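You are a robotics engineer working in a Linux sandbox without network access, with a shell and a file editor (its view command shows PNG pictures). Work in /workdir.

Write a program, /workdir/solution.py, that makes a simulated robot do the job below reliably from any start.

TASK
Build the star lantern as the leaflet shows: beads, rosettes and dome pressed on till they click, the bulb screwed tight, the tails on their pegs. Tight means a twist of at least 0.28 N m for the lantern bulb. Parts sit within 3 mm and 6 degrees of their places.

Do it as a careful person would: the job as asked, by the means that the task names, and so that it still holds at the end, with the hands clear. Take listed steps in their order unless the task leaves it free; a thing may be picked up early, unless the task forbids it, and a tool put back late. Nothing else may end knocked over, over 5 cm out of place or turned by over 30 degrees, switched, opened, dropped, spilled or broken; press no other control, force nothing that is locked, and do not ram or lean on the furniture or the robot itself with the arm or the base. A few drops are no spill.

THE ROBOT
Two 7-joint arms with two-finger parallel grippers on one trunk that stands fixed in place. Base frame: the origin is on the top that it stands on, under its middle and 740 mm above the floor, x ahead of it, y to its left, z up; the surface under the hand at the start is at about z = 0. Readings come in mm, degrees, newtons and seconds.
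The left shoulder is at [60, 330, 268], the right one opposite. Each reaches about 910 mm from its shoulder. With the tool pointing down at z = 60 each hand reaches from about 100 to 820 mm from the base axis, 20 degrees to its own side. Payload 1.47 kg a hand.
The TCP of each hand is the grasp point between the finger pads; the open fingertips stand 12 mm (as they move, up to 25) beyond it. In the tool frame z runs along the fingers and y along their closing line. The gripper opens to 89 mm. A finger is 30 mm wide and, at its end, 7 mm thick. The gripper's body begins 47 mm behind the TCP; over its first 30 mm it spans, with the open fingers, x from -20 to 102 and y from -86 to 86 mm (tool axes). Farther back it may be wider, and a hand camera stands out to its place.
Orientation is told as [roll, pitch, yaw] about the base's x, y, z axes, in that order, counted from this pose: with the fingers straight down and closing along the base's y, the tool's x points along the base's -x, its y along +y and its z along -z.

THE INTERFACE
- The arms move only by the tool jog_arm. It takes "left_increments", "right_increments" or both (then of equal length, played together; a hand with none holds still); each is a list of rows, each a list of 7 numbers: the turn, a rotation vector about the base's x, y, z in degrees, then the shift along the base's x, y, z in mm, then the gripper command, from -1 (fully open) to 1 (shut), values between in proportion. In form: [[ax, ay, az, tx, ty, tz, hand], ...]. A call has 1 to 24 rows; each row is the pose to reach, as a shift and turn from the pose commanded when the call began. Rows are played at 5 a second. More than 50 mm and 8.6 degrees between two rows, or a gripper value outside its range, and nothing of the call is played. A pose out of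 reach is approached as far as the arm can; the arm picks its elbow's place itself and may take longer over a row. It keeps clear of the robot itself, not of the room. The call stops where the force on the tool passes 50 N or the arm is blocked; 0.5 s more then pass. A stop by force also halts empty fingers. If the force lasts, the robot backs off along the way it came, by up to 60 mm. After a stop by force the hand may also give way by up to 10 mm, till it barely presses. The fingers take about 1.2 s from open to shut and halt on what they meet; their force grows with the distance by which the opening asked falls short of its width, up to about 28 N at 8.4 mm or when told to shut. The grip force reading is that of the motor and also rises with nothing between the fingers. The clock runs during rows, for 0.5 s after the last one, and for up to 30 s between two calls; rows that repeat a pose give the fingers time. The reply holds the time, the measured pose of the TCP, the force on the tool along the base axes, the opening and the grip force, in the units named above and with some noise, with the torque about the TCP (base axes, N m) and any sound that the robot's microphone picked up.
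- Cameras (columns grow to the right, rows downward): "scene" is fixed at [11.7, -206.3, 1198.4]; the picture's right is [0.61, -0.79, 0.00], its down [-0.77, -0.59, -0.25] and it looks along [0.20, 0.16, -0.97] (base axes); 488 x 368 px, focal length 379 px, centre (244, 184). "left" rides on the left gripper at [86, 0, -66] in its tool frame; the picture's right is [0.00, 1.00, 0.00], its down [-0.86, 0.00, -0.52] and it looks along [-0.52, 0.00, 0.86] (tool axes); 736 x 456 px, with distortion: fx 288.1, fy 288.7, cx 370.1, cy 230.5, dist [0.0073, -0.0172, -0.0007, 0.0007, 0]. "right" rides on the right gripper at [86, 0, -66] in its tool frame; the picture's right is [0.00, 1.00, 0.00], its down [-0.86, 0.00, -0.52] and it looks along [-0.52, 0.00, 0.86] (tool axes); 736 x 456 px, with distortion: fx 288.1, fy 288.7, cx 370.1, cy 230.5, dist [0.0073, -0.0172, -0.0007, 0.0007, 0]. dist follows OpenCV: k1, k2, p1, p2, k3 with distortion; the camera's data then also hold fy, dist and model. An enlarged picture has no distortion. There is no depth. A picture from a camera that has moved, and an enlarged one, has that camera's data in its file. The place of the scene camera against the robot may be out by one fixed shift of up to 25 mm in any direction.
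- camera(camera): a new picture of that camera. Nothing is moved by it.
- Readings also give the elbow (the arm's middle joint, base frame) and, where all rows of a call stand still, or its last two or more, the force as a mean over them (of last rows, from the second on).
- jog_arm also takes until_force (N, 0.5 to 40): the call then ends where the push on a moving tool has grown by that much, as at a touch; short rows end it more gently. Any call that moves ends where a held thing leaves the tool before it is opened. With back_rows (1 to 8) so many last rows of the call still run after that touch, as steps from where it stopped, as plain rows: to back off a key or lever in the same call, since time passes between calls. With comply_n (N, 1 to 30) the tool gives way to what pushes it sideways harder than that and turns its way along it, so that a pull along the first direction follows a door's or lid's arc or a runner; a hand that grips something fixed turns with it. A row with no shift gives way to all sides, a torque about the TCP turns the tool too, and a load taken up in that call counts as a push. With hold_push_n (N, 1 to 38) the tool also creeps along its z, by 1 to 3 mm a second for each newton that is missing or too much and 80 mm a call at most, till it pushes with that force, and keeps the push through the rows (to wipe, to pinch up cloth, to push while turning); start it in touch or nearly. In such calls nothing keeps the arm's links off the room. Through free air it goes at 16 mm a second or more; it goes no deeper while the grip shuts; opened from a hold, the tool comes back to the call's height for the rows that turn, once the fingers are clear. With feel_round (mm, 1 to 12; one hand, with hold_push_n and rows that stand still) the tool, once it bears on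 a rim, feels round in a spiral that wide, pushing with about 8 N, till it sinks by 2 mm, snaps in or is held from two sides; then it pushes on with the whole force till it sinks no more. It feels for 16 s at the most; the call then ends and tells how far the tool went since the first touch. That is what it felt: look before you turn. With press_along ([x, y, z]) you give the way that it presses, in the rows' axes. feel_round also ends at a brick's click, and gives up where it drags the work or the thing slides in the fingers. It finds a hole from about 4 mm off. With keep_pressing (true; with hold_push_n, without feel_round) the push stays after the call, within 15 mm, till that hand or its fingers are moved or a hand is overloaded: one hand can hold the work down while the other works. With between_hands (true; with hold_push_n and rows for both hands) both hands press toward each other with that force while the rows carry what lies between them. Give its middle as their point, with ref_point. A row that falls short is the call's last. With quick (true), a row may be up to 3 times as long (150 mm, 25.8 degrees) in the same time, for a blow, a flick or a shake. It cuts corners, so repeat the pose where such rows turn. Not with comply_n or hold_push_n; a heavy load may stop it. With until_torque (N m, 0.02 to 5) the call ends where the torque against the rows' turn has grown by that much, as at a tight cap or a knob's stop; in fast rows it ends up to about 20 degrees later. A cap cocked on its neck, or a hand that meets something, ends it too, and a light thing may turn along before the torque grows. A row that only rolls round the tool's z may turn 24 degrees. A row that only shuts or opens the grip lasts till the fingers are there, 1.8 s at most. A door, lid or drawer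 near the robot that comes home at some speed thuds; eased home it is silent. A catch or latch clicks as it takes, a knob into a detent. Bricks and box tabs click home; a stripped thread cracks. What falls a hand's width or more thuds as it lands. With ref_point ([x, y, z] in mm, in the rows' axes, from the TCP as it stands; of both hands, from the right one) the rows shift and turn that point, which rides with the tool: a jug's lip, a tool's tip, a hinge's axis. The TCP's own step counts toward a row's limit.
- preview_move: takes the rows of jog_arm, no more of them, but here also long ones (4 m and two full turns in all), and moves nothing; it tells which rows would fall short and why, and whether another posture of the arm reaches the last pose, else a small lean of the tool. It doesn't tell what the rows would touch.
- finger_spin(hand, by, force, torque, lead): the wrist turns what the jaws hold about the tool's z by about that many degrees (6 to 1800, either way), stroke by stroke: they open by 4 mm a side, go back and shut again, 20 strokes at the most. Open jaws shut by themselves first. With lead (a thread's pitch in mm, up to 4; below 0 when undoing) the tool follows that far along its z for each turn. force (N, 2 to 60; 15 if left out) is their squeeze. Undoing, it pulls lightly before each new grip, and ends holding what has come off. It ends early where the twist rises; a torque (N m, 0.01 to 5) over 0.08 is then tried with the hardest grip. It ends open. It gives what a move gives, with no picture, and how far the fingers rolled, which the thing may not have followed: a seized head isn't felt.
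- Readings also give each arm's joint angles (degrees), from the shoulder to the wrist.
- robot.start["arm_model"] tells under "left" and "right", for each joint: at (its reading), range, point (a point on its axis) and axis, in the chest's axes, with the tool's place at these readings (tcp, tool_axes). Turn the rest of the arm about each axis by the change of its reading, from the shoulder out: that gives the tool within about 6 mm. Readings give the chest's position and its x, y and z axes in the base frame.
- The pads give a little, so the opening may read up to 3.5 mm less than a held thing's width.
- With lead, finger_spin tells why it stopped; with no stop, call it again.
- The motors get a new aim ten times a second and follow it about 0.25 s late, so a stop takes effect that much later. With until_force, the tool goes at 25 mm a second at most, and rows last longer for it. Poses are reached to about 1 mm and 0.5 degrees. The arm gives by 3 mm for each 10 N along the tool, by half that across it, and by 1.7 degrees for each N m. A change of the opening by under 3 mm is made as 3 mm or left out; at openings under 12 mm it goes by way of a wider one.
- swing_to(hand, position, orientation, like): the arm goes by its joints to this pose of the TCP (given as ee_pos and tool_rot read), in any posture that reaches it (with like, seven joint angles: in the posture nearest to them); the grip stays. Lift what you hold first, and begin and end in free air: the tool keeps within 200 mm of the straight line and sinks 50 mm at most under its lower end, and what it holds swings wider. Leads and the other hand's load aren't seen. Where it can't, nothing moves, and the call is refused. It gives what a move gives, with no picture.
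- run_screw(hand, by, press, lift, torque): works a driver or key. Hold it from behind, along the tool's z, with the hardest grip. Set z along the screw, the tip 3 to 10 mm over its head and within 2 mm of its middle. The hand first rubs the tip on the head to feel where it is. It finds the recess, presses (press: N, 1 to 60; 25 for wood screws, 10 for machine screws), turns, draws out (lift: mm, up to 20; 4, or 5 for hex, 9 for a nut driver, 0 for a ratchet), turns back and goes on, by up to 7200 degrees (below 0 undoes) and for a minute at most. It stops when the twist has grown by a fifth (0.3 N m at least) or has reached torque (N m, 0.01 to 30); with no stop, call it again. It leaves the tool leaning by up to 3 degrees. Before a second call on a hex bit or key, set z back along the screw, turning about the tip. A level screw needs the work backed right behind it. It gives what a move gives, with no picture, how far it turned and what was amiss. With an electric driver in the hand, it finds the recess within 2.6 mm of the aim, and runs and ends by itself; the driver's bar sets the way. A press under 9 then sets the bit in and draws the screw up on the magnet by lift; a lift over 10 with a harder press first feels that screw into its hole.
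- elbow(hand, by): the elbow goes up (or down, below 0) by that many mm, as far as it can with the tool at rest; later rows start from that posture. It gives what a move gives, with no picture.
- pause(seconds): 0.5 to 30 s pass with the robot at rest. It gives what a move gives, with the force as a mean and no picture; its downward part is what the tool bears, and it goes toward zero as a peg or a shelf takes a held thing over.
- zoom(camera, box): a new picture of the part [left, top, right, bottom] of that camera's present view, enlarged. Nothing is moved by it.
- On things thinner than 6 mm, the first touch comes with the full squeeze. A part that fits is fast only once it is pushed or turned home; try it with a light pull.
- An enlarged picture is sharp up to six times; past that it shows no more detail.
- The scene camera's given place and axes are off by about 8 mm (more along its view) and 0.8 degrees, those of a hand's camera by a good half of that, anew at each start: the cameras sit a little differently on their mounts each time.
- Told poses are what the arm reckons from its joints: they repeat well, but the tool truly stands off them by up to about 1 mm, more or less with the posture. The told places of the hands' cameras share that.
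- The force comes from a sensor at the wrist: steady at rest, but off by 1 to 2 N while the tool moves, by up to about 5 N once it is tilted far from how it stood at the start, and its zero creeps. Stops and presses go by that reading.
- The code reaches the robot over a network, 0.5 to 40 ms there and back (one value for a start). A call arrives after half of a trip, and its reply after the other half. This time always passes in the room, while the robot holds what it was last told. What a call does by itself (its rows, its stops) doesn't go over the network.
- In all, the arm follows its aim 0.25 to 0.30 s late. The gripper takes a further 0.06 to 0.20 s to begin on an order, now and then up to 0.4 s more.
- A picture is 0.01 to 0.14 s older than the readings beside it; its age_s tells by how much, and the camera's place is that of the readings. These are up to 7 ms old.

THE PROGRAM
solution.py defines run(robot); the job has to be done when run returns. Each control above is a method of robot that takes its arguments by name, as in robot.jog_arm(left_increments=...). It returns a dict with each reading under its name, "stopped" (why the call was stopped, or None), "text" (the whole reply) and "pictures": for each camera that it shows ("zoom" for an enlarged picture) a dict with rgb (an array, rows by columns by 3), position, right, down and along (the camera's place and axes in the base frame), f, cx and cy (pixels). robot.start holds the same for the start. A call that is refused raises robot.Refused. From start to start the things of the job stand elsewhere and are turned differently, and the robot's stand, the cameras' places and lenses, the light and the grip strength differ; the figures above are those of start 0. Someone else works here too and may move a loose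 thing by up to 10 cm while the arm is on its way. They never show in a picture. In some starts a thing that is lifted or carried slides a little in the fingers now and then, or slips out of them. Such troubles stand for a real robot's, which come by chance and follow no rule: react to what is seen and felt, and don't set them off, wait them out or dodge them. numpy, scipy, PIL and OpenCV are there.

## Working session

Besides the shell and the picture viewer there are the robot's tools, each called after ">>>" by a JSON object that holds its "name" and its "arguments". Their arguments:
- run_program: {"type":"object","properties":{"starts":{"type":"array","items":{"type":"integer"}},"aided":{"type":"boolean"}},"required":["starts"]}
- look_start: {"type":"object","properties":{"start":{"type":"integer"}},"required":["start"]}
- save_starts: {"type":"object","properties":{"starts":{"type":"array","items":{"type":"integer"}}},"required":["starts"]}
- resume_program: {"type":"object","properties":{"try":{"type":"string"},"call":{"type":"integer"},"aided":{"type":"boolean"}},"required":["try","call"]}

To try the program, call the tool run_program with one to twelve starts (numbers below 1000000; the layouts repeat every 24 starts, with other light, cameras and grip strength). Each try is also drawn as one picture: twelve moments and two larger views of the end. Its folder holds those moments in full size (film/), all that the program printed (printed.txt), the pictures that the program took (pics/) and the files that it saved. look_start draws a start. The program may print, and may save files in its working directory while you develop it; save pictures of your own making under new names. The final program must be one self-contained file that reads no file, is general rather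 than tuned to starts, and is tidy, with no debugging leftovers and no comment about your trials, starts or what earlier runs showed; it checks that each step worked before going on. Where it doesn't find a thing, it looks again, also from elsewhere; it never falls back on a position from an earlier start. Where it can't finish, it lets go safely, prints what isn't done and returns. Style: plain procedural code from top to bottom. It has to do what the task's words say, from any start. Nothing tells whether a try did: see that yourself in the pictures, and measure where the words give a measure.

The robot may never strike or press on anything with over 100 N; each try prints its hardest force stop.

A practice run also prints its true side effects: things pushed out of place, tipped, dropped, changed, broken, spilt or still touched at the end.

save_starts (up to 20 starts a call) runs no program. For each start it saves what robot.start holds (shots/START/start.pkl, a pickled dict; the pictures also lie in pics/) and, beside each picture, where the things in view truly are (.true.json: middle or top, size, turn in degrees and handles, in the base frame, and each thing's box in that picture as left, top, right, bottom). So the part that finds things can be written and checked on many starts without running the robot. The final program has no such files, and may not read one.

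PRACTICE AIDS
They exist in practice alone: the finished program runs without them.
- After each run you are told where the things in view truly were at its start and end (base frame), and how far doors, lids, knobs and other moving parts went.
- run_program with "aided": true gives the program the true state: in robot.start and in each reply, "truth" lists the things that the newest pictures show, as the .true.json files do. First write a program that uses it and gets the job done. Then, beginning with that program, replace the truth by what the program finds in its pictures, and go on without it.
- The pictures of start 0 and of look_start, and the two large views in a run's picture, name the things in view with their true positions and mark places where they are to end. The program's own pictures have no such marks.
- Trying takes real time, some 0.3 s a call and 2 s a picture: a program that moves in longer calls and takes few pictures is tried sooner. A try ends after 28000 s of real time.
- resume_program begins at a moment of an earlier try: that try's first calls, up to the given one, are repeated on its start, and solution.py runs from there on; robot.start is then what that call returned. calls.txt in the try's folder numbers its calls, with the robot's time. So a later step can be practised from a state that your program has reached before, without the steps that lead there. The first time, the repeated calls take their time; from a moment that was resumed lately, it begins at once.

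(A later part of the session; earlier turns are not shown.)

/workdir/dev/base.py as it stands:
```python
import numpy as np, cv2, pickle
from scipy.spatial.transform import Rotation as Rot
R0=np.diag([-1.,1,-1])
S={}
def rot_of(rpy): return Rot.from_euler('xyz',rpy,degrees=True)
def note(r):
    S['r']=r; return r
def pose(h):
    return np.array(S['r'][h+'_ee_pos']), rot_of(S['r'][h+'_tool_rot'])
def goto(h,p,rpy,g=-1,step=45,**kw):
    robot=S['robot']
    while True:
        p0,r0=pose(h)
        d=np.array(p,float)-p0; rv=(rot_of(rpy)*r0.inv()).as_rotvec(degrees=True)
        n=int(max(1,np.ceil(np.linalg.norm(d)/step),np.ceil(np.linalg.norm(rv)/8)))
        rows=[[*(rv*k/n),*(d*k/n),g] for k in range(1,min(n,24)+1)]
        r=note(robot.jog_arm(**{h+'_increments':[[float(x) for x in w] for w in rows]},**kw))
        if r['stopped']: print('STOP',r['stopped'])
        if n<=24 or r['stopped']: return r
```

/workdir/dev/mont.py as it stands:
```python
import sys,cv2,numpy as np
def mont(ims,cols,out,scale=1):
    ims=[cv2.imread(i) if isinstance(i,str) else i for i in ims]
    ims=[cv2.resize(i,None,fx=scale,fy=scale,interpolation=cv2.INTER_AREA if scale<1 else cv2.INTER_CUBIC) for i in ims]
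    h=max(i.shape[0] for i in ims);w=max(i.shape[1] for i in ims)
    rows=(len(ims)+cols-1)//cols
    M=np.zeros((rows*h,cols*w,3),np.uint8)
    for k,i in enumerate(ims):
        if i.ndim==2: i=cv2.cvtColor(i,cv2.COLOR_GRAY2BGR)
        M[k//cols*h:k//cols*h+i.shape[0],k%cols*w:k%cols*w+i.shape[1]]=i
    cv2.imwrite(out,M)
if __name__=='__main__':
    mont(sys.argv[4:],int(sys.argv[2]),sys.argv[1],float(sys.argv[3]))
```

View /workdir/pics/a.png

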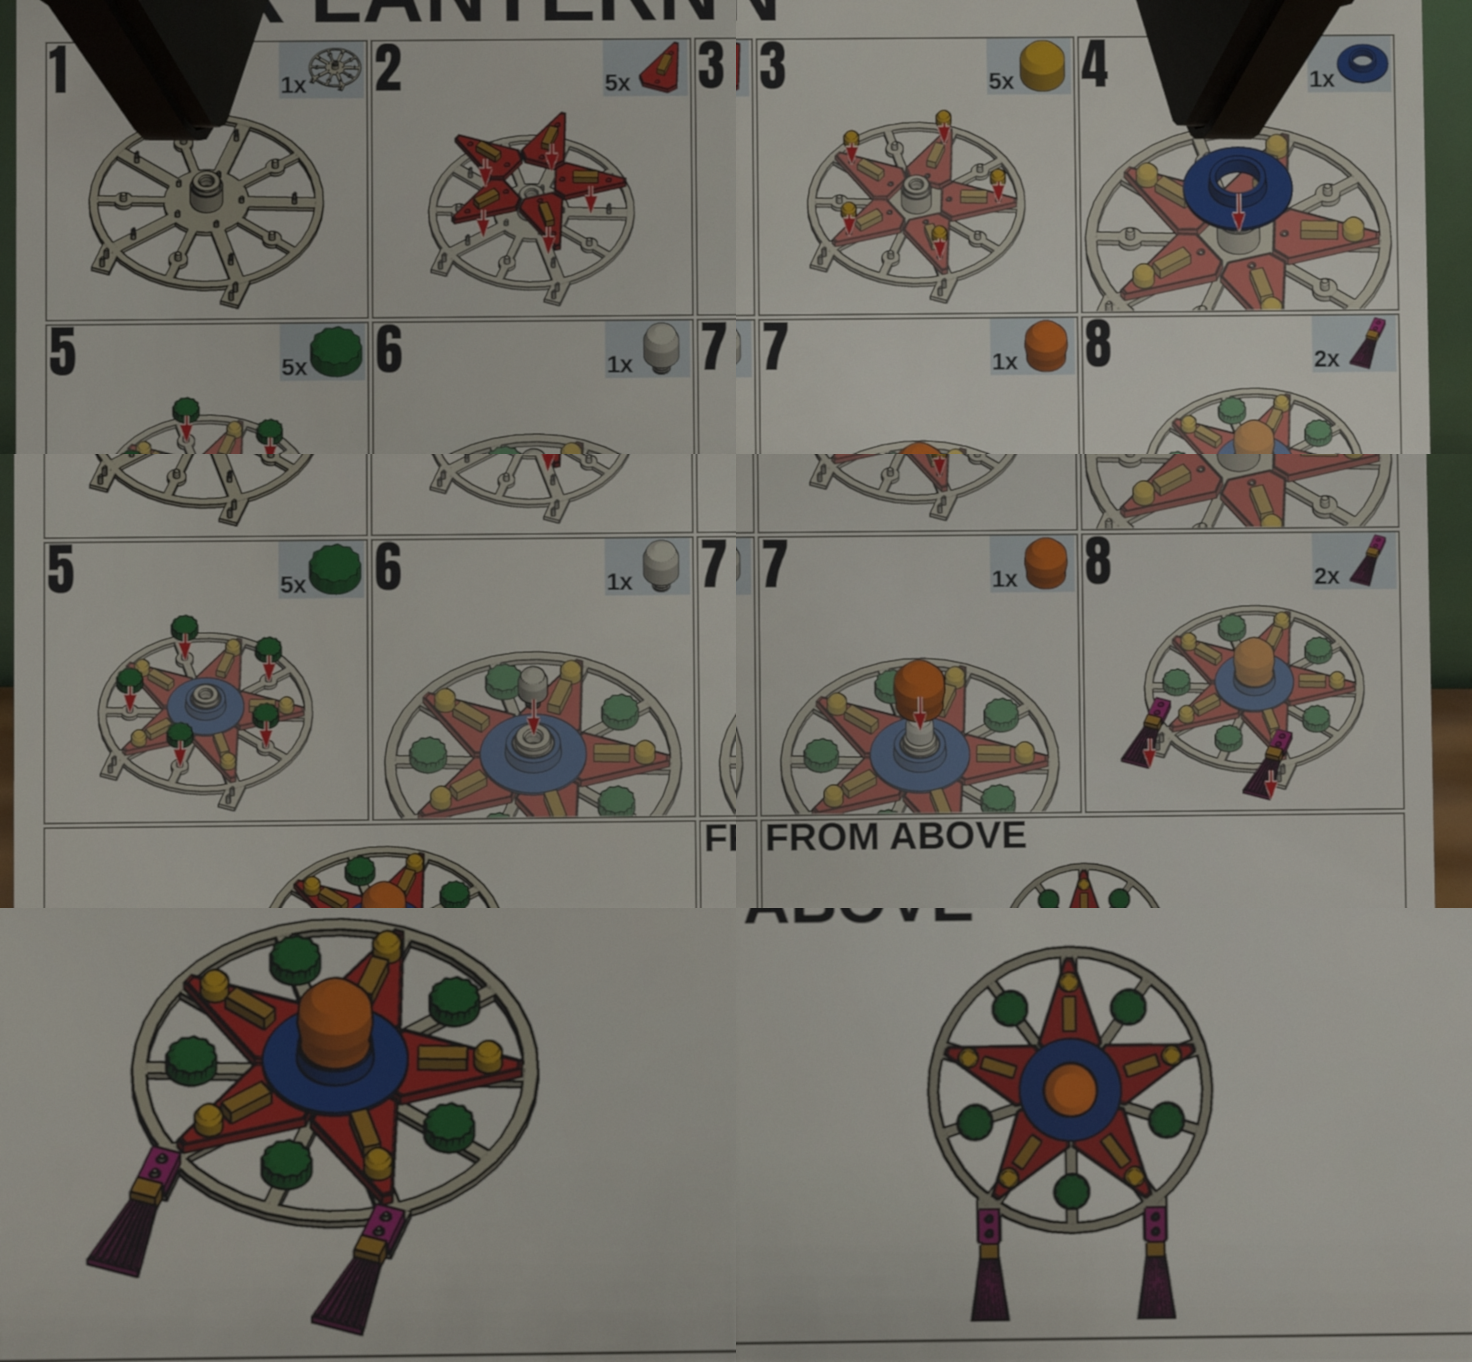

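View /workdir/pics/b.png

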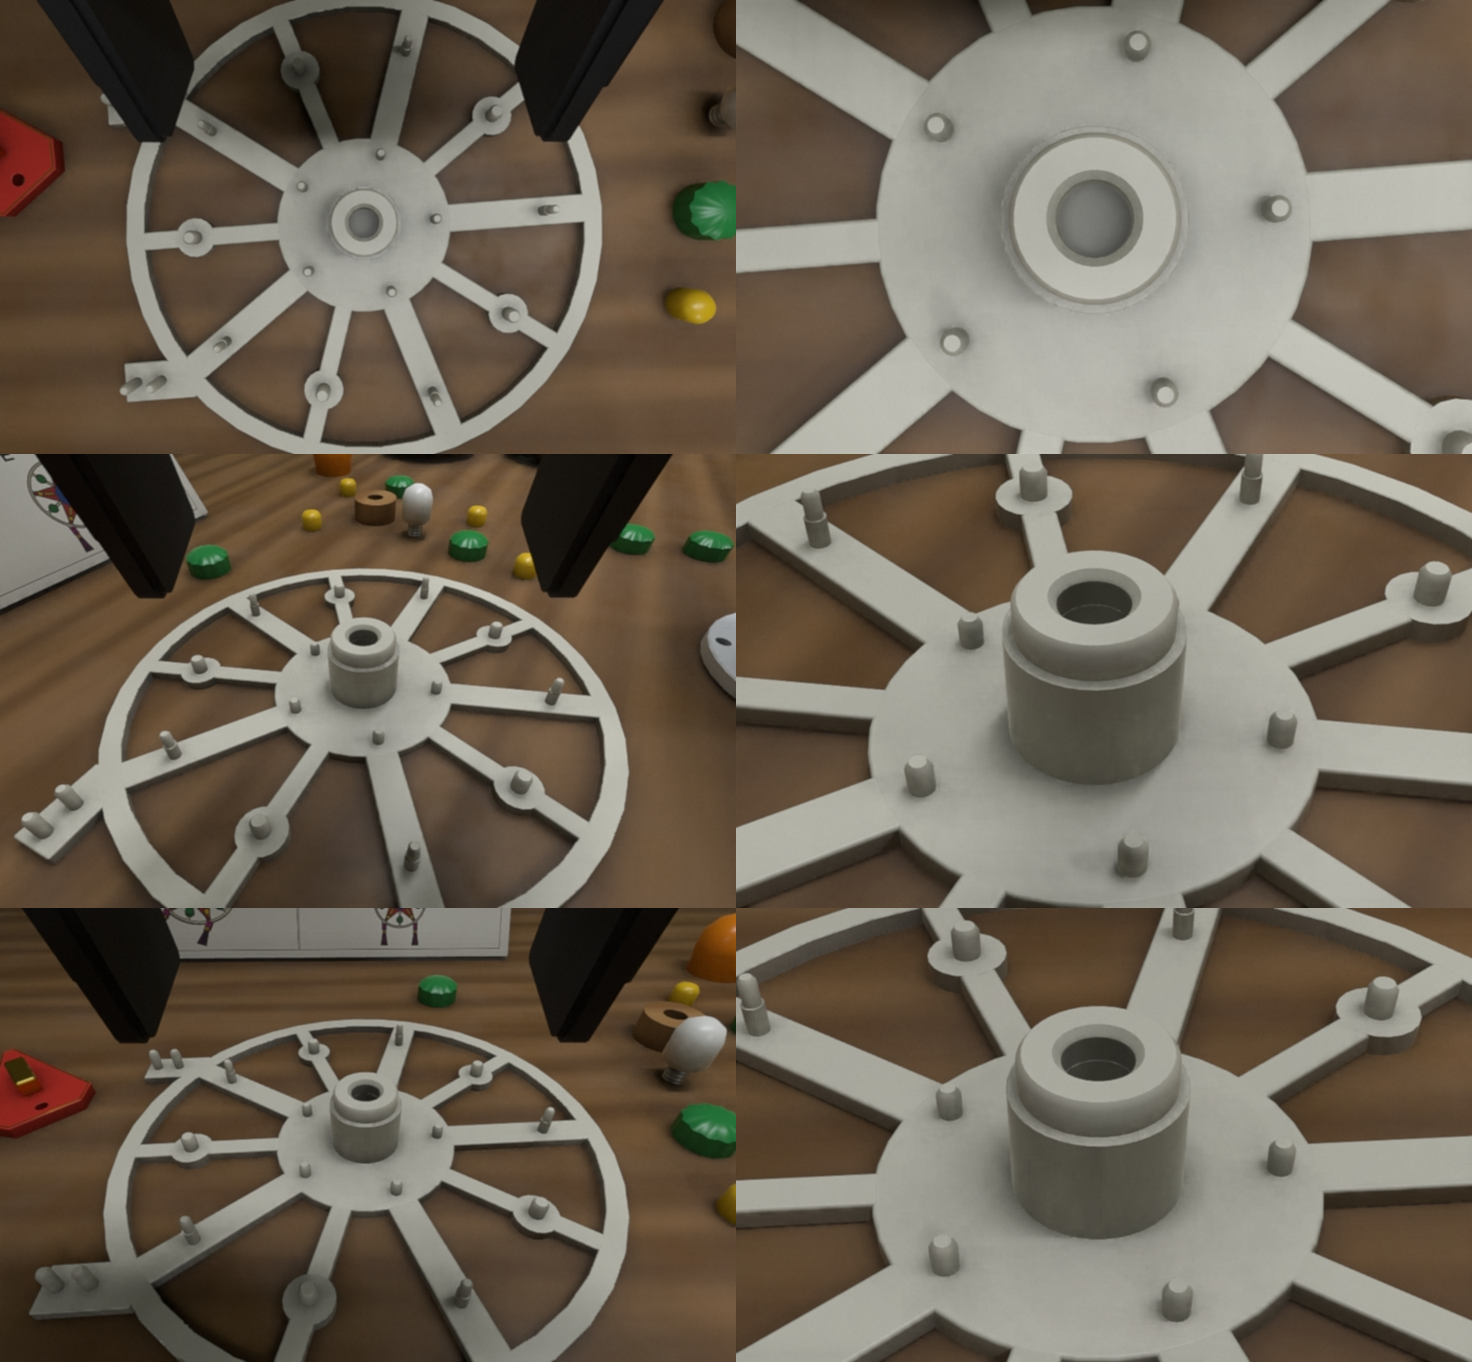

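View /workdir/pics/c.png

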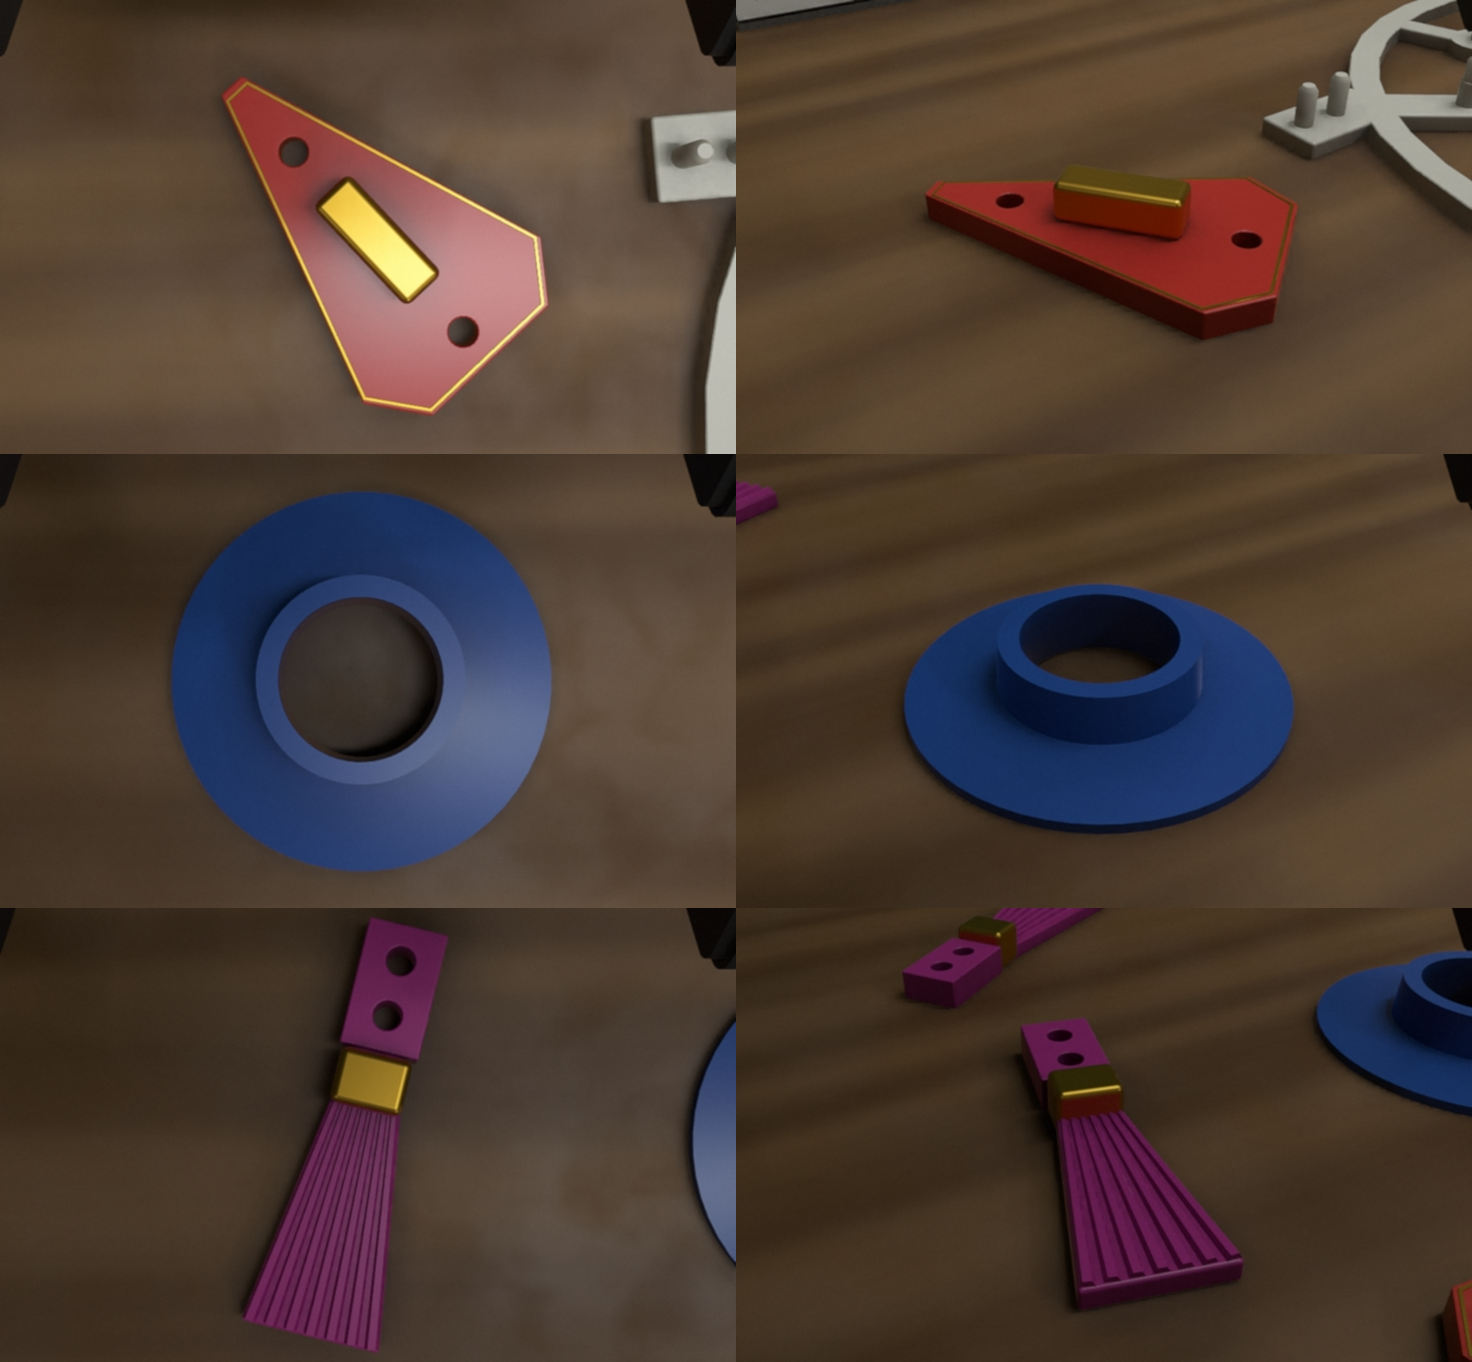

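View /workdir/pics/d.png

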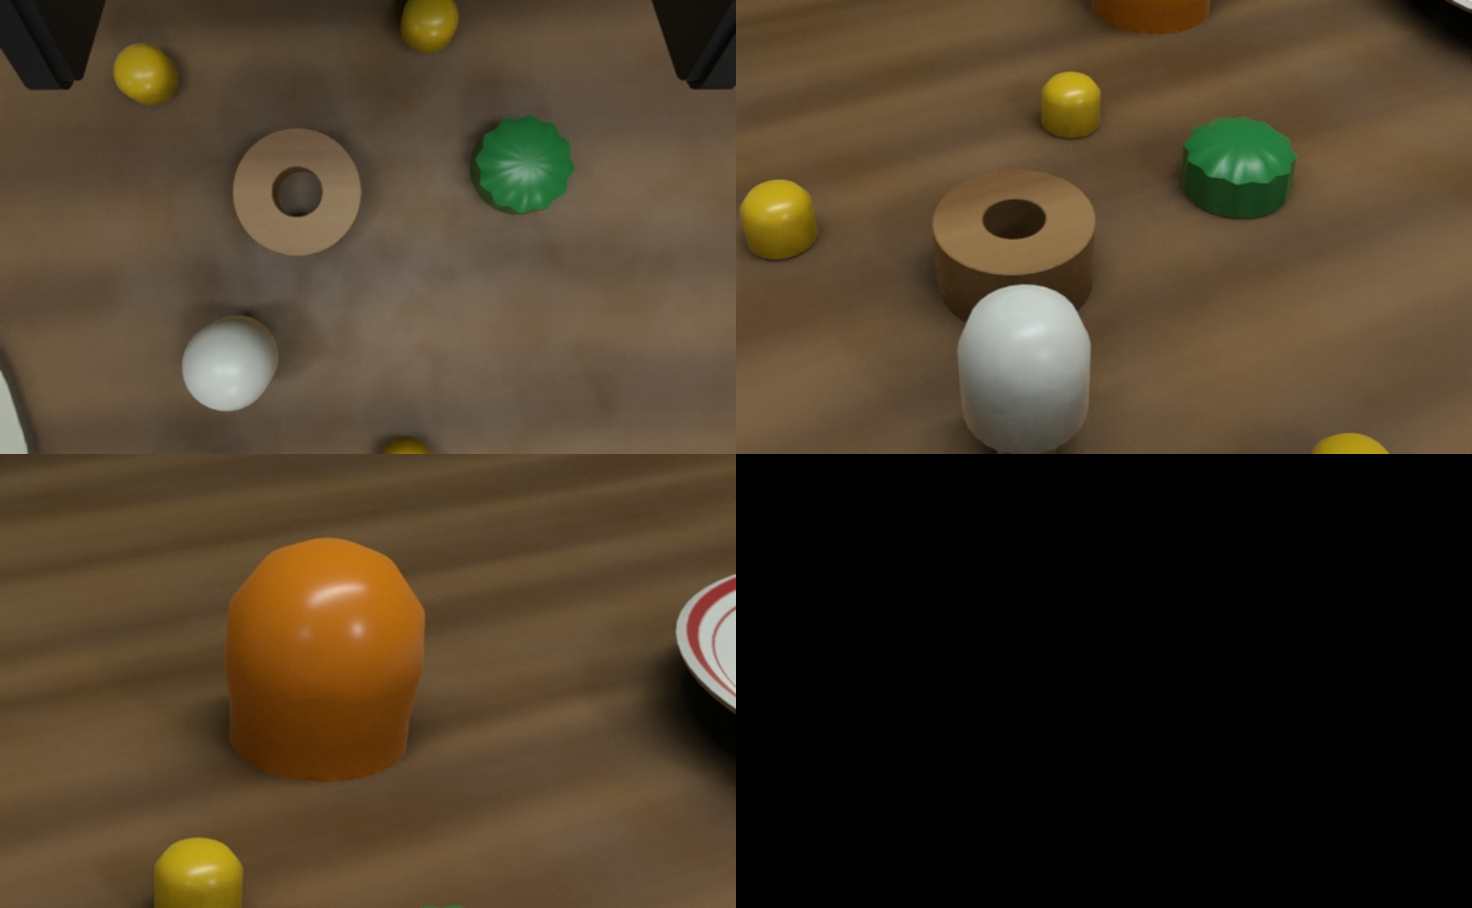

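```bash
cd /workdir; cat runs/005_start0/pics/011_zoom.json; echo; cat runs/005_start0/pics/010_left.json; echo; cat > dev/cam.py <<'E'
import json,cv2,numpy as np
def load(png):
    d=json.load(open(png[:-4]+'.json'))
    d={k:(np.array(v,float) if isinstance(v,list) else v) for k,v in d.items()}
    d['rgb']=cv2.imread(png)[:,:,::-1].copy()
    return d
def proj(p,P):
    d=P-p['position']; z=d@p['along']; x=d@p['right']/z; y=d@p['down']/z
    if 'dist' in p:
        k1,k2,p1,p2,k3=p['dist']; r=x*x+y*y; g=1+k1*r+k2*r*r+k3*r**3
        x,y=x*g+2*p1*x*y+p2*(r+2*x*x), y*g+p1*(r+2*y*y)+2*p2*x*y
    return np.stack([p['cx']+p['f']*x,p['cy']+p.get('fy',p['f'])*y],-1)
def rect(p,c,yaw,z,half,res,grid=10):
    n=int(2*half/res)
    u=(np.arange(n)-n/2)*res
    X,Y=np.meshgrid(u,-u); a=np.radians(yaw)
    P=np.stack([c[0]+X*np.cos(a)-Y*np.sin(a),c[1]+X*np.sin(a)+Y*np.cos(a),0*X+z],-1)
    uv=proj(p,P).astype(np.float32)
    im=cv2.remap(p['rgb'][:,:,::-1],uv[...,0],uv[...,1],cv2.INTER_CUBIC)
    o=im.copy()
    for g in np.arange(-(half//grid)*grid,half,grid):
        k=int(round(n/2+g/res)); col=(0,255,255) if g%(5*grid)==0 else (255,255,0)
        cv2.line(o,(k,0),(k,n),col,1);cv2.line(o,(0,k),(n,k),col,1)
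    return cv2.addWeighted(im,.8,o,.2,0)
E
python3 - <<'E'
import sys; sys.path.insert(0,'dev')
from cam import *
p=load('runs/004_start0/pics/004_left.png')
cv2.imwrite('pics/a.png',rect(p,[292,-188.5],-176,6,160,0.28))
E
```

```text
{"position": [285.6, -186.6, 240.4], "right": [0.0014, 1.0, -0.0022], "down": [0.9998, -0.0014, 0.0216], "along": [0.0215, -0.0022, -0.9998], "f": 396.6, "cx": 374.9, "cy": 225.2, "age_s": 0.038}
{"position": [285.6, -186.5, 240.4], "right": [0.0015, 1.0, -0.0021], "down": [0.9998, -0.0014, 0.0215], "along": [0.0214, -0.0021, -0.9998], "f": 288.1, "cx": 370.1, "cy": 230.5, "fy": 288.7, "dist": [0.0073, -0.0172, -0.0007, 0.0007, 0], "model": "radial", "age_s": 0.051}
```

View /workdir/pics/a.png

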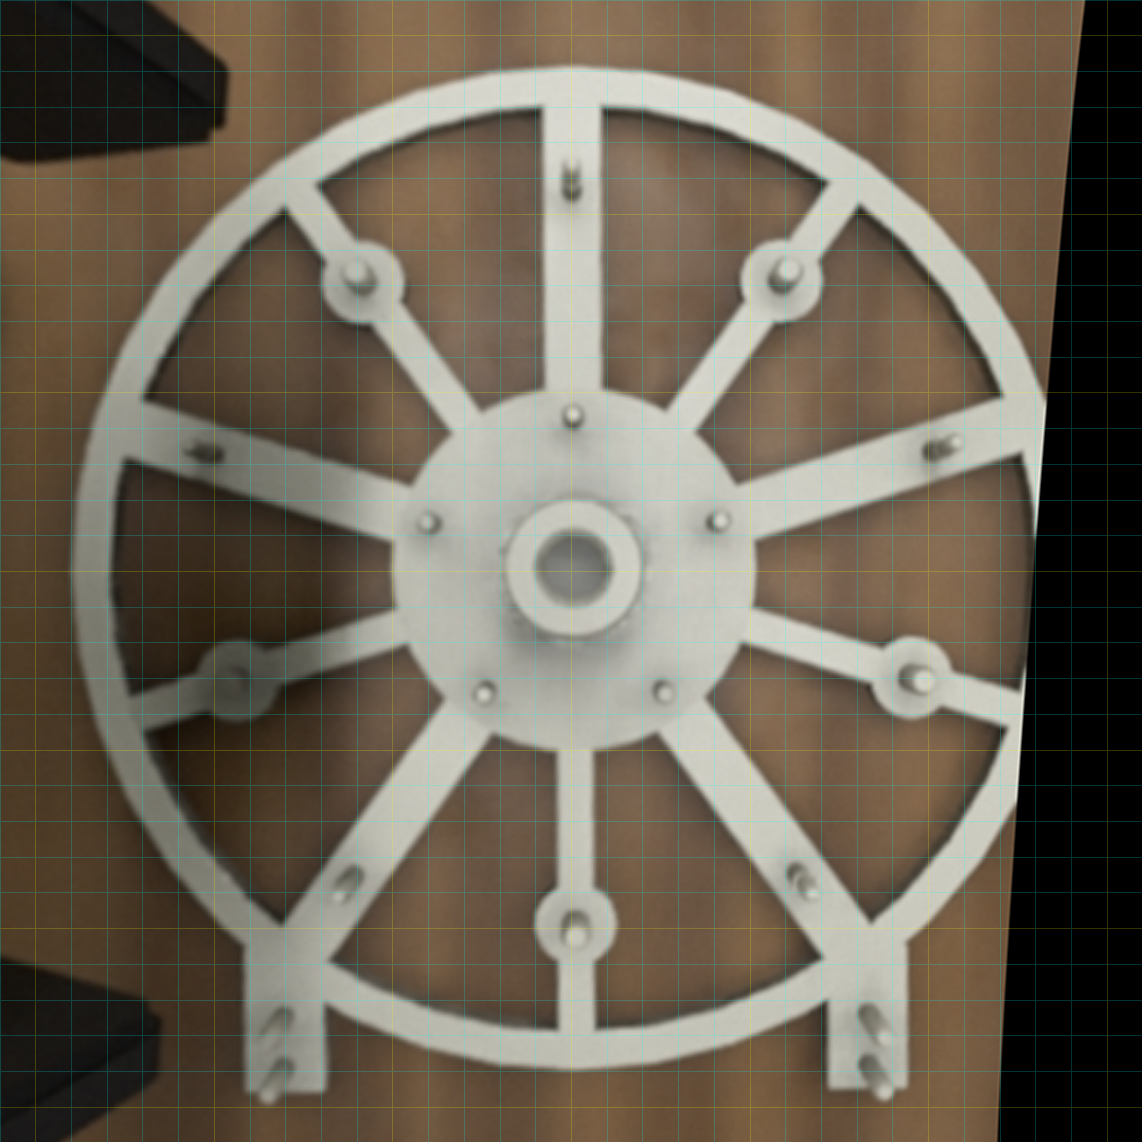

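```bash
cd /workdir; cat >> dev/base.py <<'E'
SH={'left':np.array([60.,330]),'right':np.array([60.,-330])}
SG={'left':1,'right':-1}
def fk(h,q):
    m=S['robot'].start['arm_model'][h]
    R=np.eye(3);t=np.zeros(3)
    for a,p,d in zip(m['axis'],m['point'],np.radians(np.array(q)-m['at'])):
        r=Rot.from_rotvec(np.array(a)*d).as_matrix(); p=np.array(p)
        t=t+R@(p-r@p); R=R@r
    return R@m['tcp']+t+[0,0,268], R@np.array(m['tool_axes']).T
def plain_joints(h,p,yaw):
    d=np.array(p[:2])-SH[h]; az=np.degrees(np.arctan2(d[1],d[0])); r=np.hypot(*d)-76; z=p[2]+246.6-268
    L=np.hypot(r,z); a,b=297.7,351.2
    j2=90-np.degrees(np.arctan2(z,r)+np.arccos(np.clip((a*a+L*L-b*b)/(2*a*L),-1,1)))-10.16
    j4=180-np.degrees(np.arccos(np.clip((a*a+b*b-L*L)/(2*a*b),-1,1)))+22.9
    psi=(yaw-az)%360
    return [float(x) for x in (-SG[h]*az,j2,0,j4,0,180-j2-j4,SG[h]*(psi-180))]
def polar(h,az,r,z):
    return [float(SH[h][0]+r*np.cos(np.radians(az))),float(SH[h][1]+r*np.sin(np.radians(az))),float(z)]
def wrap(a): return (a+180)%360-180
def swing(h,p,yaw):
    r=note(S['robot'].swing_to(hand=h,position=p,orientation=[0,0,float(wrap(yaw))],like=plain_joints(h,p,yaw)))
    print(h,r['time_s'],r[h+'_ee_pos'],r[h+'_tool_rot'],r[h+'_joint angles'],np.round(plain_joints(h,p,yaw)),r['stopped'])
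    return r
E
cat dev/base.py > solution.py; cat >> solution.py <<'E'
def run(robot):
    S['robot']=robot; note(robot.start)
    for h in SH:
        p,r=pose(h); goto(h,[p[0],p[1],340],[0,0,0])
    order=sorted(SH,key=lambda h:-SG[h]*pose(h)[0][1])
    for h in order:
        swing(h,polar(h,SG[h]*70,330,330),SG[h]*70+180)
    for h in SH:
        for az in (-45,0,45,90):
            swing(h,polar(h,SG[h]*az,450 if az<80 else 330,330),SG[h]*az+180)
            robot.camera(camera=h)
    robot.camera(camera='scene')
E
```

```text
(no output)
```

>>> {"name": "run_program", "arguments": {"starts": [0,22], "aided": true}}

```text
start 0: the program ran to its end; ended at 29 s after 21 calls; force stops 0; side effects: none; picture: runs/006_start0/film.png
truly, at the start (base frame, mm): lantern frame middle [292.0, -186.0, 21.0], turned -176.0 degrees; red star point middle [293.0, 285.0, 10.0], turned 176.0 degrees; red star point middle [165.0, 95.0, 10.0], turned -32.0 degrees; red star point middle [163.0, 252.0, 10.0], turned 74.0 degrees; red star point middle [186.0, 392.0, 10.0], turned -111.0 degrees; red star point middle [346.0, 34.0, 10.0], turned 43.0 degrees; blue collar middle [422.0, 202.0, 9.0], turned -9.0 degrees; pink lantern tail middle [555.0, 305.0, 7.0], turned -52.0 degrees; pink lantern tail middle [424.0, 336.0, 7.0], turned 166.0 degrees; yellow bead middle [470.0, -463.0, 9.0], turned -60.0 degrees; green rosette middle [176.0, -474.0, 9.0], turned -47.0 degrees; yellow bead middle [315.0, -455.0, 9.0], turned 168.0 degrees; green rosette middle [300.0, -387.0, 9.0], turned 127.0 degrees; yellow bead middle [246.0, -375.0, 9.0], turned 176.0 degrees; green rosette middle [117.0, -491.0, 9.0], turned -170.0 degrees; yellow bead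 middle [213.0, -550.0, 9.0], turned -78.0 degrees
truly, at the end (base frame, mm): lantern frame middle [292.0, -186.0, 21.0], turned -176.0 degrees; red star point middle [293.0, 285.0, 10.0], turned 176.0 degrees; red star point middle [165.0, 95.0, 10.0], turned -32.0 degrees; red star point middle [163.0, 252.0, 10.0], turned 74.0 degrees; red star point middle [186.0, 392.0, 10.0], turned -111.0 degrees; red star point middle [346.0, 34.0, 10.0], turned 43.0 degrees; blue collar middle [422.0, 202.0, 9.0], turned -9.0 degrees; pink lantern tail middle [555.0, 305.0, 7.0], turned -52.0 degrees; pink lantern tail middle [424.0, 336.0, 7.0], turned 166.0 degrees; yellow bead middle [470.0, -463.0, 9.0], turned -60.0 degrees; green rosette middle [176.0, -474.0, 9.0], turned -47.0 degrees; yellow bead middle [315.0, -455.0, 9.0], turned 168.0 degrees; green rosette middle [300.0, -387.0, 9.0], turned 127.0 degrees; yellow bead middle [246.0, -375.0, 9.0], turned 176.0 degrees; green rosette middle [117.0, -491.0, 9.0], turned -170.0 degrees; yellow bead middle [213.0, -550.0, 9.0], turned -78.0 degrees
right 4.5 [172.7, -640.0, 330.0] [0.2, 0.1, 110.1] [-67.5, -29.1, -1.8, 127.4, -1.1, 81.6, 1.0] [-70. -29.   0. 127.   0.  82.  -0.] None
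left 8.1 [172.0, 640.1, 330.2] [0.2, 0.1, -110.1] [-67.1, -29.2, -2.4, 127.4, -1.0, 81.6, 0.8] [-70. -29.   0. 127.   0.  82.   0.] None
left 11.1 [377.9, 11.1, 330.1] [-0.2, 0.0, 134.7] [40.4, -5.7, 4.5, 106.4, 0.3, 79.3, -0.5] [ 45.  -6.   0. 107.   0.  79.   0.] None
left 13.5 [509.9, 328.6, 330.2] [0.1, 0.1, 179.8] [1.1, -5.8, -1.0, 106.6, 0.0, 79.1, 0.0] [ -0.  -6.   0. 107.   0.  79.   0.] None
left 16.0 [379.1, 647.2, 329.5] [0.0, -0.1, -134.8] [-42.1, -5.6, -2.5, 106.4, -0.3, 79.3, 0.6] [-45.  -6.   0. 107.   0.  79.   0.] None
left 18.3 [60.3, 660.3, 329.3] [-0.1, 0.1, -90.2] [-86.8, -29.0, -2.4, 127.5, -1.2, 81.5, 1.1] [-90. -29.   0. 127.   0.  82.   0.] None
right 21.4 [377.8, -11.1, 330.0] [-0.2, -0.1, -134.9] [43.1, -5.6, 1.8, 106.3, 0.4, 79.4, -0.3] [ 45.  -6.   0. 107.   0.  79.  -0.] None
right 23.8 [510.2, -328.7, 329.6] [0.0, 0.0, 179.9] [2.5, -5.7, -2.2, 106.5, -0.3, 79.1, 0.4] [  0.  -6.   0. 107.   0.  79.  -0.] None
right 26.3 [378.9, -648.0, 329.8] [0.2, 0.1, 135.1] [-43.5, -5.7, -1.3, 106.5, -0.3, 79.1, 0.2] [-45.  -6.   0. 107.   0.  79.  -0.] None
right 28.6 [61.2, -660.9, 329.4] [0.2, 0.1, 90.0] [-87.0, -28.9, -2.0, 127.3, -1.2, 81.5, 1.4] [-90. -29.   0. 127.   0.  82.  -0.] None

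start 22: the program ran to its end; ended at 27 s after 21 calls; force stops 0; side effects: none; picture: runs/006_start22/film.png
truly, at the start (base frame, mm): lantern frame middle [381.0, 443.0, 21.0], turned -175.0 degrees; red star point middle [92.0, 535.0, 10.0], turned -141.0 degrees; red star point middle [270.0, 733.0, 10.0], turned -8.0 degrees; red star point middle [316.0, 998.0, 10.0], turned -11.0 degrees; red star point middle [174.0, 862.0, 10.0], turned -157.0 degrees; red star point middle [436.0, 650.0, 10.0], turned -1.0 degrees; blue collar middle [410.0, 771.0, 9.0], turned -82.0 degrees; pink lantern tail middle [638.0, 876.0, 7.0], turned -23.0 degrees; pink lantern tail middle [563.0, 768.0, 7.0], turned 128.0 degrees; yellow bead middle [366.0, 78.0, 9.0], turned 168.0 degrees; green rosette middle [497.0, 233.0, 9.0], turned 137.0 degrees; yellow bead middle [269.0, 117.0, 9.0], turned 69.0 degrees; green rosette middle [131.0, 140.0, 9.0], turned -37.0 degrees; yellow bead middle [460.0, 175.0, 9.0], turned -100.0 degrees; green rosette middle [175.0, 269.0, 9.0], turned -179.0 degrees; yellow bead middle [551.0, 219.0, 9.0], turned 160.0 degrees
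truly, at the end (base frame, mm): lantern frame middle [381.0, 443.0, 21.0], turned -175.0 degrees; red star point middle [92.0, 535.0, 10.0], turned -141.0 degrees; red star point middle [270.0, 733.0, 10.0], turned -8.0 degrees; red star point middle [174.0, 862.0, 10.0], turned -157.0 degrees; red star point middle [436.0, 650.0, 10.0], turned -1.0 degrees; blue collar middle [410.0, 771.0, 9.0], turned -82.0 degrees; pink lantern tail middle [638.0, 876.0, 7.0], turned -23.0 degrees; pink lantern tail middle [563.0, 768.0, 7.0], turned 128.0 degrees; yellow bead middle [366.0, 78.0, 9.0], turned 168.0 degrees; green rosette middle [497.0, 233.0, 9.0], turned 137.0 degrees; yellow bead middle [269.0, 117.0, 9.0], turned 69.0 degrees; green rosette middle [131.0, 140.0, 9.0], turned -37.0 degrees; yellow bead middle [460.0, 175.0, 9.0], turned -100.0 degrees; green rosette middle [175.0, 269.0, 9.0], turned -179.0 degrees; yellow bead middle [551.0, 219.0, 9.0], turned 160.0 degrees; green rosette middle [264.0, 65.0, 9.0], turned 40.0 degrees
left 4.7 [172.4, 639.8, 329.7] [0.0, 0.0, -110.0] [-67.3, -29.1, -2.1, 127.4, -1.0, 81.7, 1.0] [-70. -29.   0. 127.   0.  82.   0.] None
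right 8.0 [172.4, -639.9, 330.2] [0.2, 0.1, 109.9] [-67.6, -29.1, -1.7, 127.4, -1.0, 81.7, 1.1] [-70. -29.   0. 127.   0.  82.  -0.] None
left 11.1 [378.3, 11.7, 330.0] [-0.1, 0.2, 134.9] [41.6, -5.9, 3.3, 106.7, 0.2, 78.9, -0.2] [ 45.  -6.   0. 107.   0.  79.   0.] None
left 12.9 [510.3, 331.2, 330.4] [0.0, 0.2, 179.8] [2.9, -5.8, -2.9, 106.6, -0.3, 79.1, -0.1] [ -0.  -6.   0. 107.   0.  79.   0.] None
left 14.8 [378.3, 648.6, 329.8] [0.0, 0.2, -135.2] [-43.0, -5.9, -1.9, 106.7, -0.2, 78.9, 0.0] [-45.  -6.   0. 107.   0.  79.   0.] None
left 16.4 [58.9, 659.1, 329.2] [0.0, -0.1, -90.1] [-87.1, -29.1, -2.4, 127.4, -1.2, 81.8, 0.9] [-90. -29.   0. 127.   0.  82.   0.] None
right 19.6 [378.3, -11.4, 330.3] [0.2, 0.0, -134.9] [41.6, -5.7, 3.3, 106.4, 0.1, 79.3, -0.2] [ 45.  -6.   0. 107.   0.  79.  -0.] None
right 22.1 [510.0, -329.4, 329.8] [-0.2, -0.2, -179.9] [0.2, -5.6, -0.2, 106.4, 0.1, 79.4, -0.1] [  0.  -6.   0. 107.   0.  79.  -0.] None
right 24.6 [378.5, -646.8, 330.2] [0.0, -0.2, 135.0] [-44.3, -5.7, -0.5, 106.4, -0.1, 79.4, 0.2] [-45.  -6.   0. 107.   0.  79.  -0.] None
right 27.0 [60.8, -660.7, 329.9] [0.2, 0.1, 90.1] [-87.0, -28.9, -2.1, 127.3, -1.2, 81.6, 1.3] [-90. -29.   0. 127.   0.  82.  -0.] None
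```

```bash
cd /workdir; python3 dev/mont.py pics/a.png 3 0.85 $(ls runs/006_start22/pics/*.png | tail -9)
```

```text
(no output)
```

View /workdir/pics/a.png

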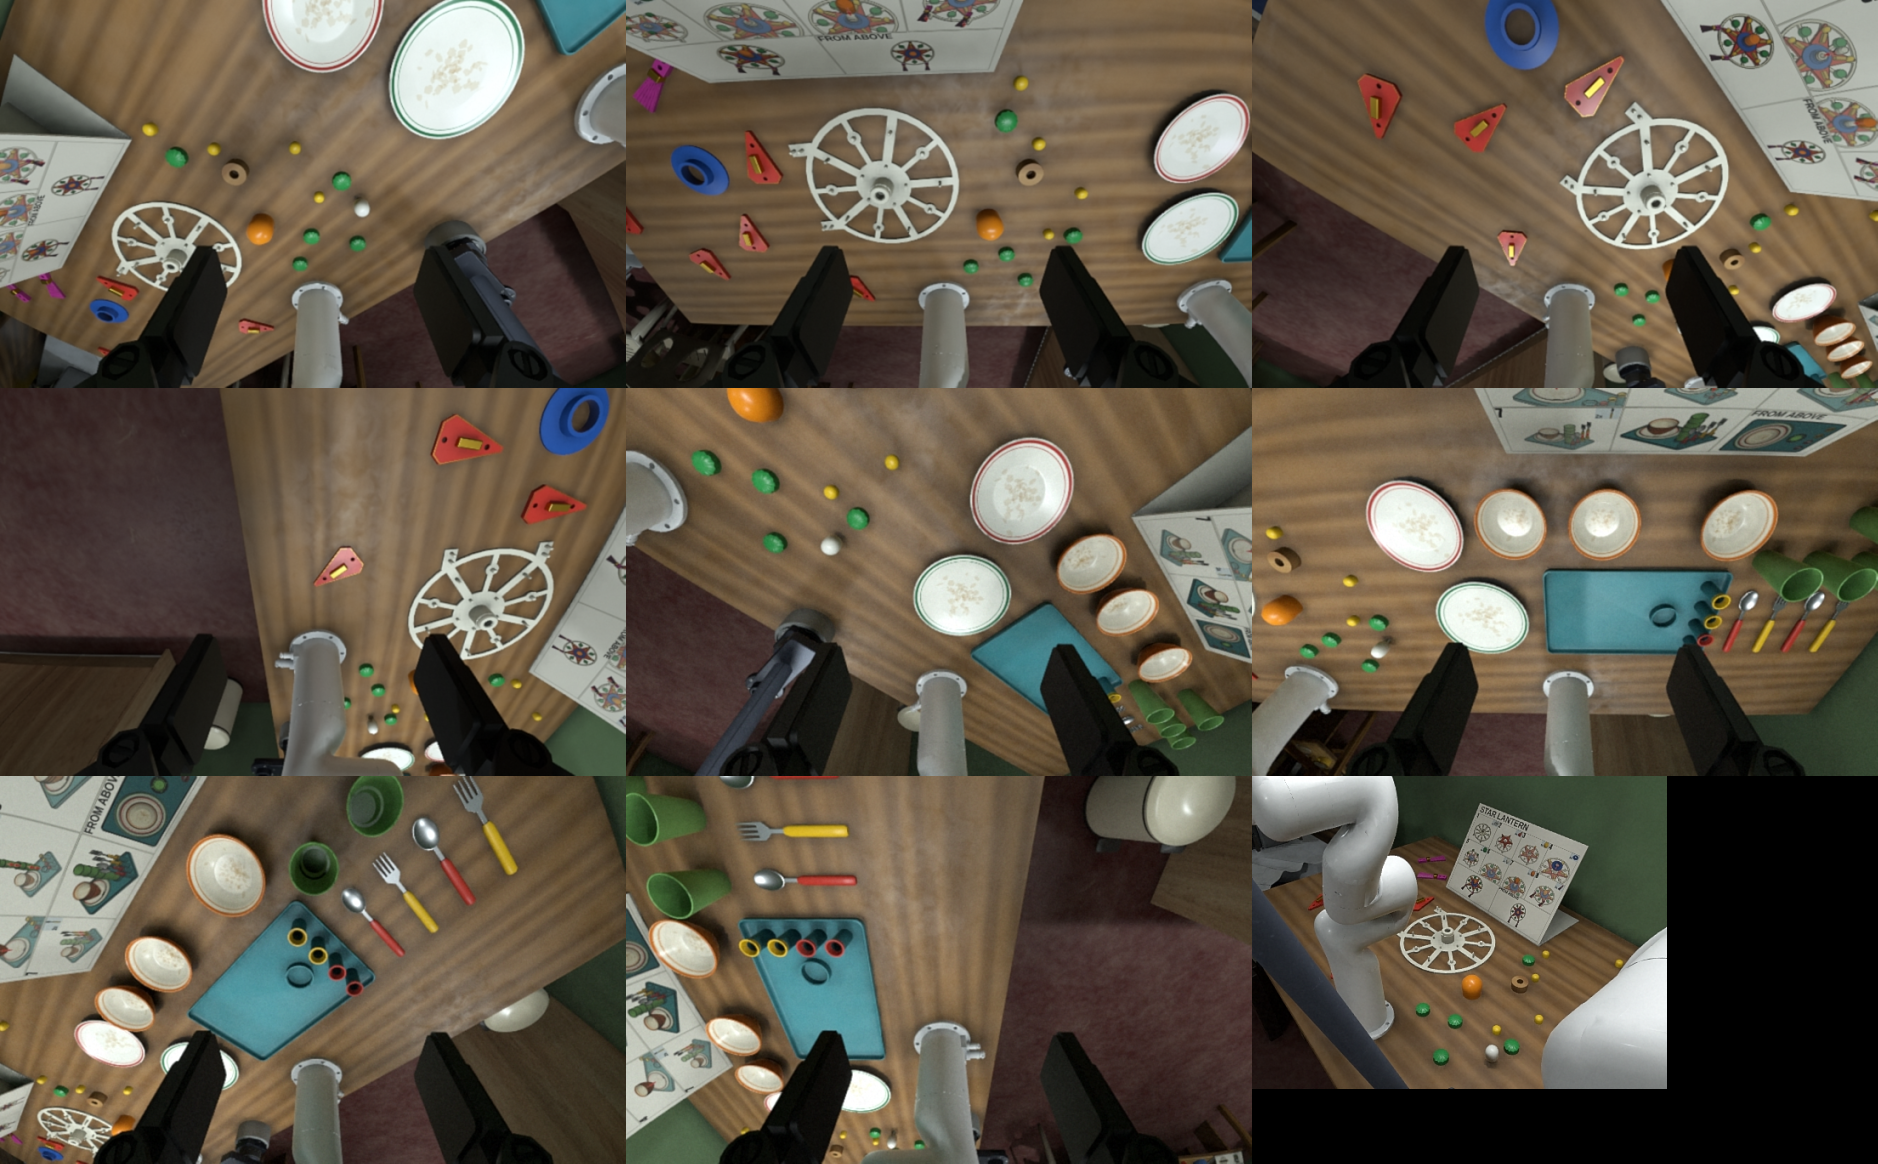

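```bash
cd /workdir; sed -i 's/^    print(h,r\[.time_s.\],r\[h+._ee_pos.\].*/    if r["stopped"]: print(r["stopped"])/' dev/base.py; cat dev/base.py > solution.py; cat >> solution.py <<'E'
def run(robot):
    S['robot']=robot; note(robot.start); T=[]
    for h in SH:
        p,r=pose(h); goto(h,[p[0],p[1],360],[0,0,0])
    order=sorted(SH,key=lambda h:-SG[h]*pose(h)[0][1])
    for h in order:
        swing(h,polar(h,SG[h]*70,330,350),SG[h]*70+180)
    for h in SH:
        for az,r in ((-50,450),(-12,560),(25,560),(60,560)):
            swing(h,polar(h,SG[h]*az,r,360),SG[h]*az+180)
            T+=robot.camera(camera=h)['truth']
        swing(h,polar(h,SG[h]*80,330,350),SG[h]*80+180)
    for y in (-600,-350,-100):
        swing('right',[330,y,200],0 if y<-500 else 20 if y<-200 else 0)
        T+=robot.camera(camera='right')['truth']
    pickle.dump(T,open('truth.pkl','wb'))
E
```

```text
(no output)
```

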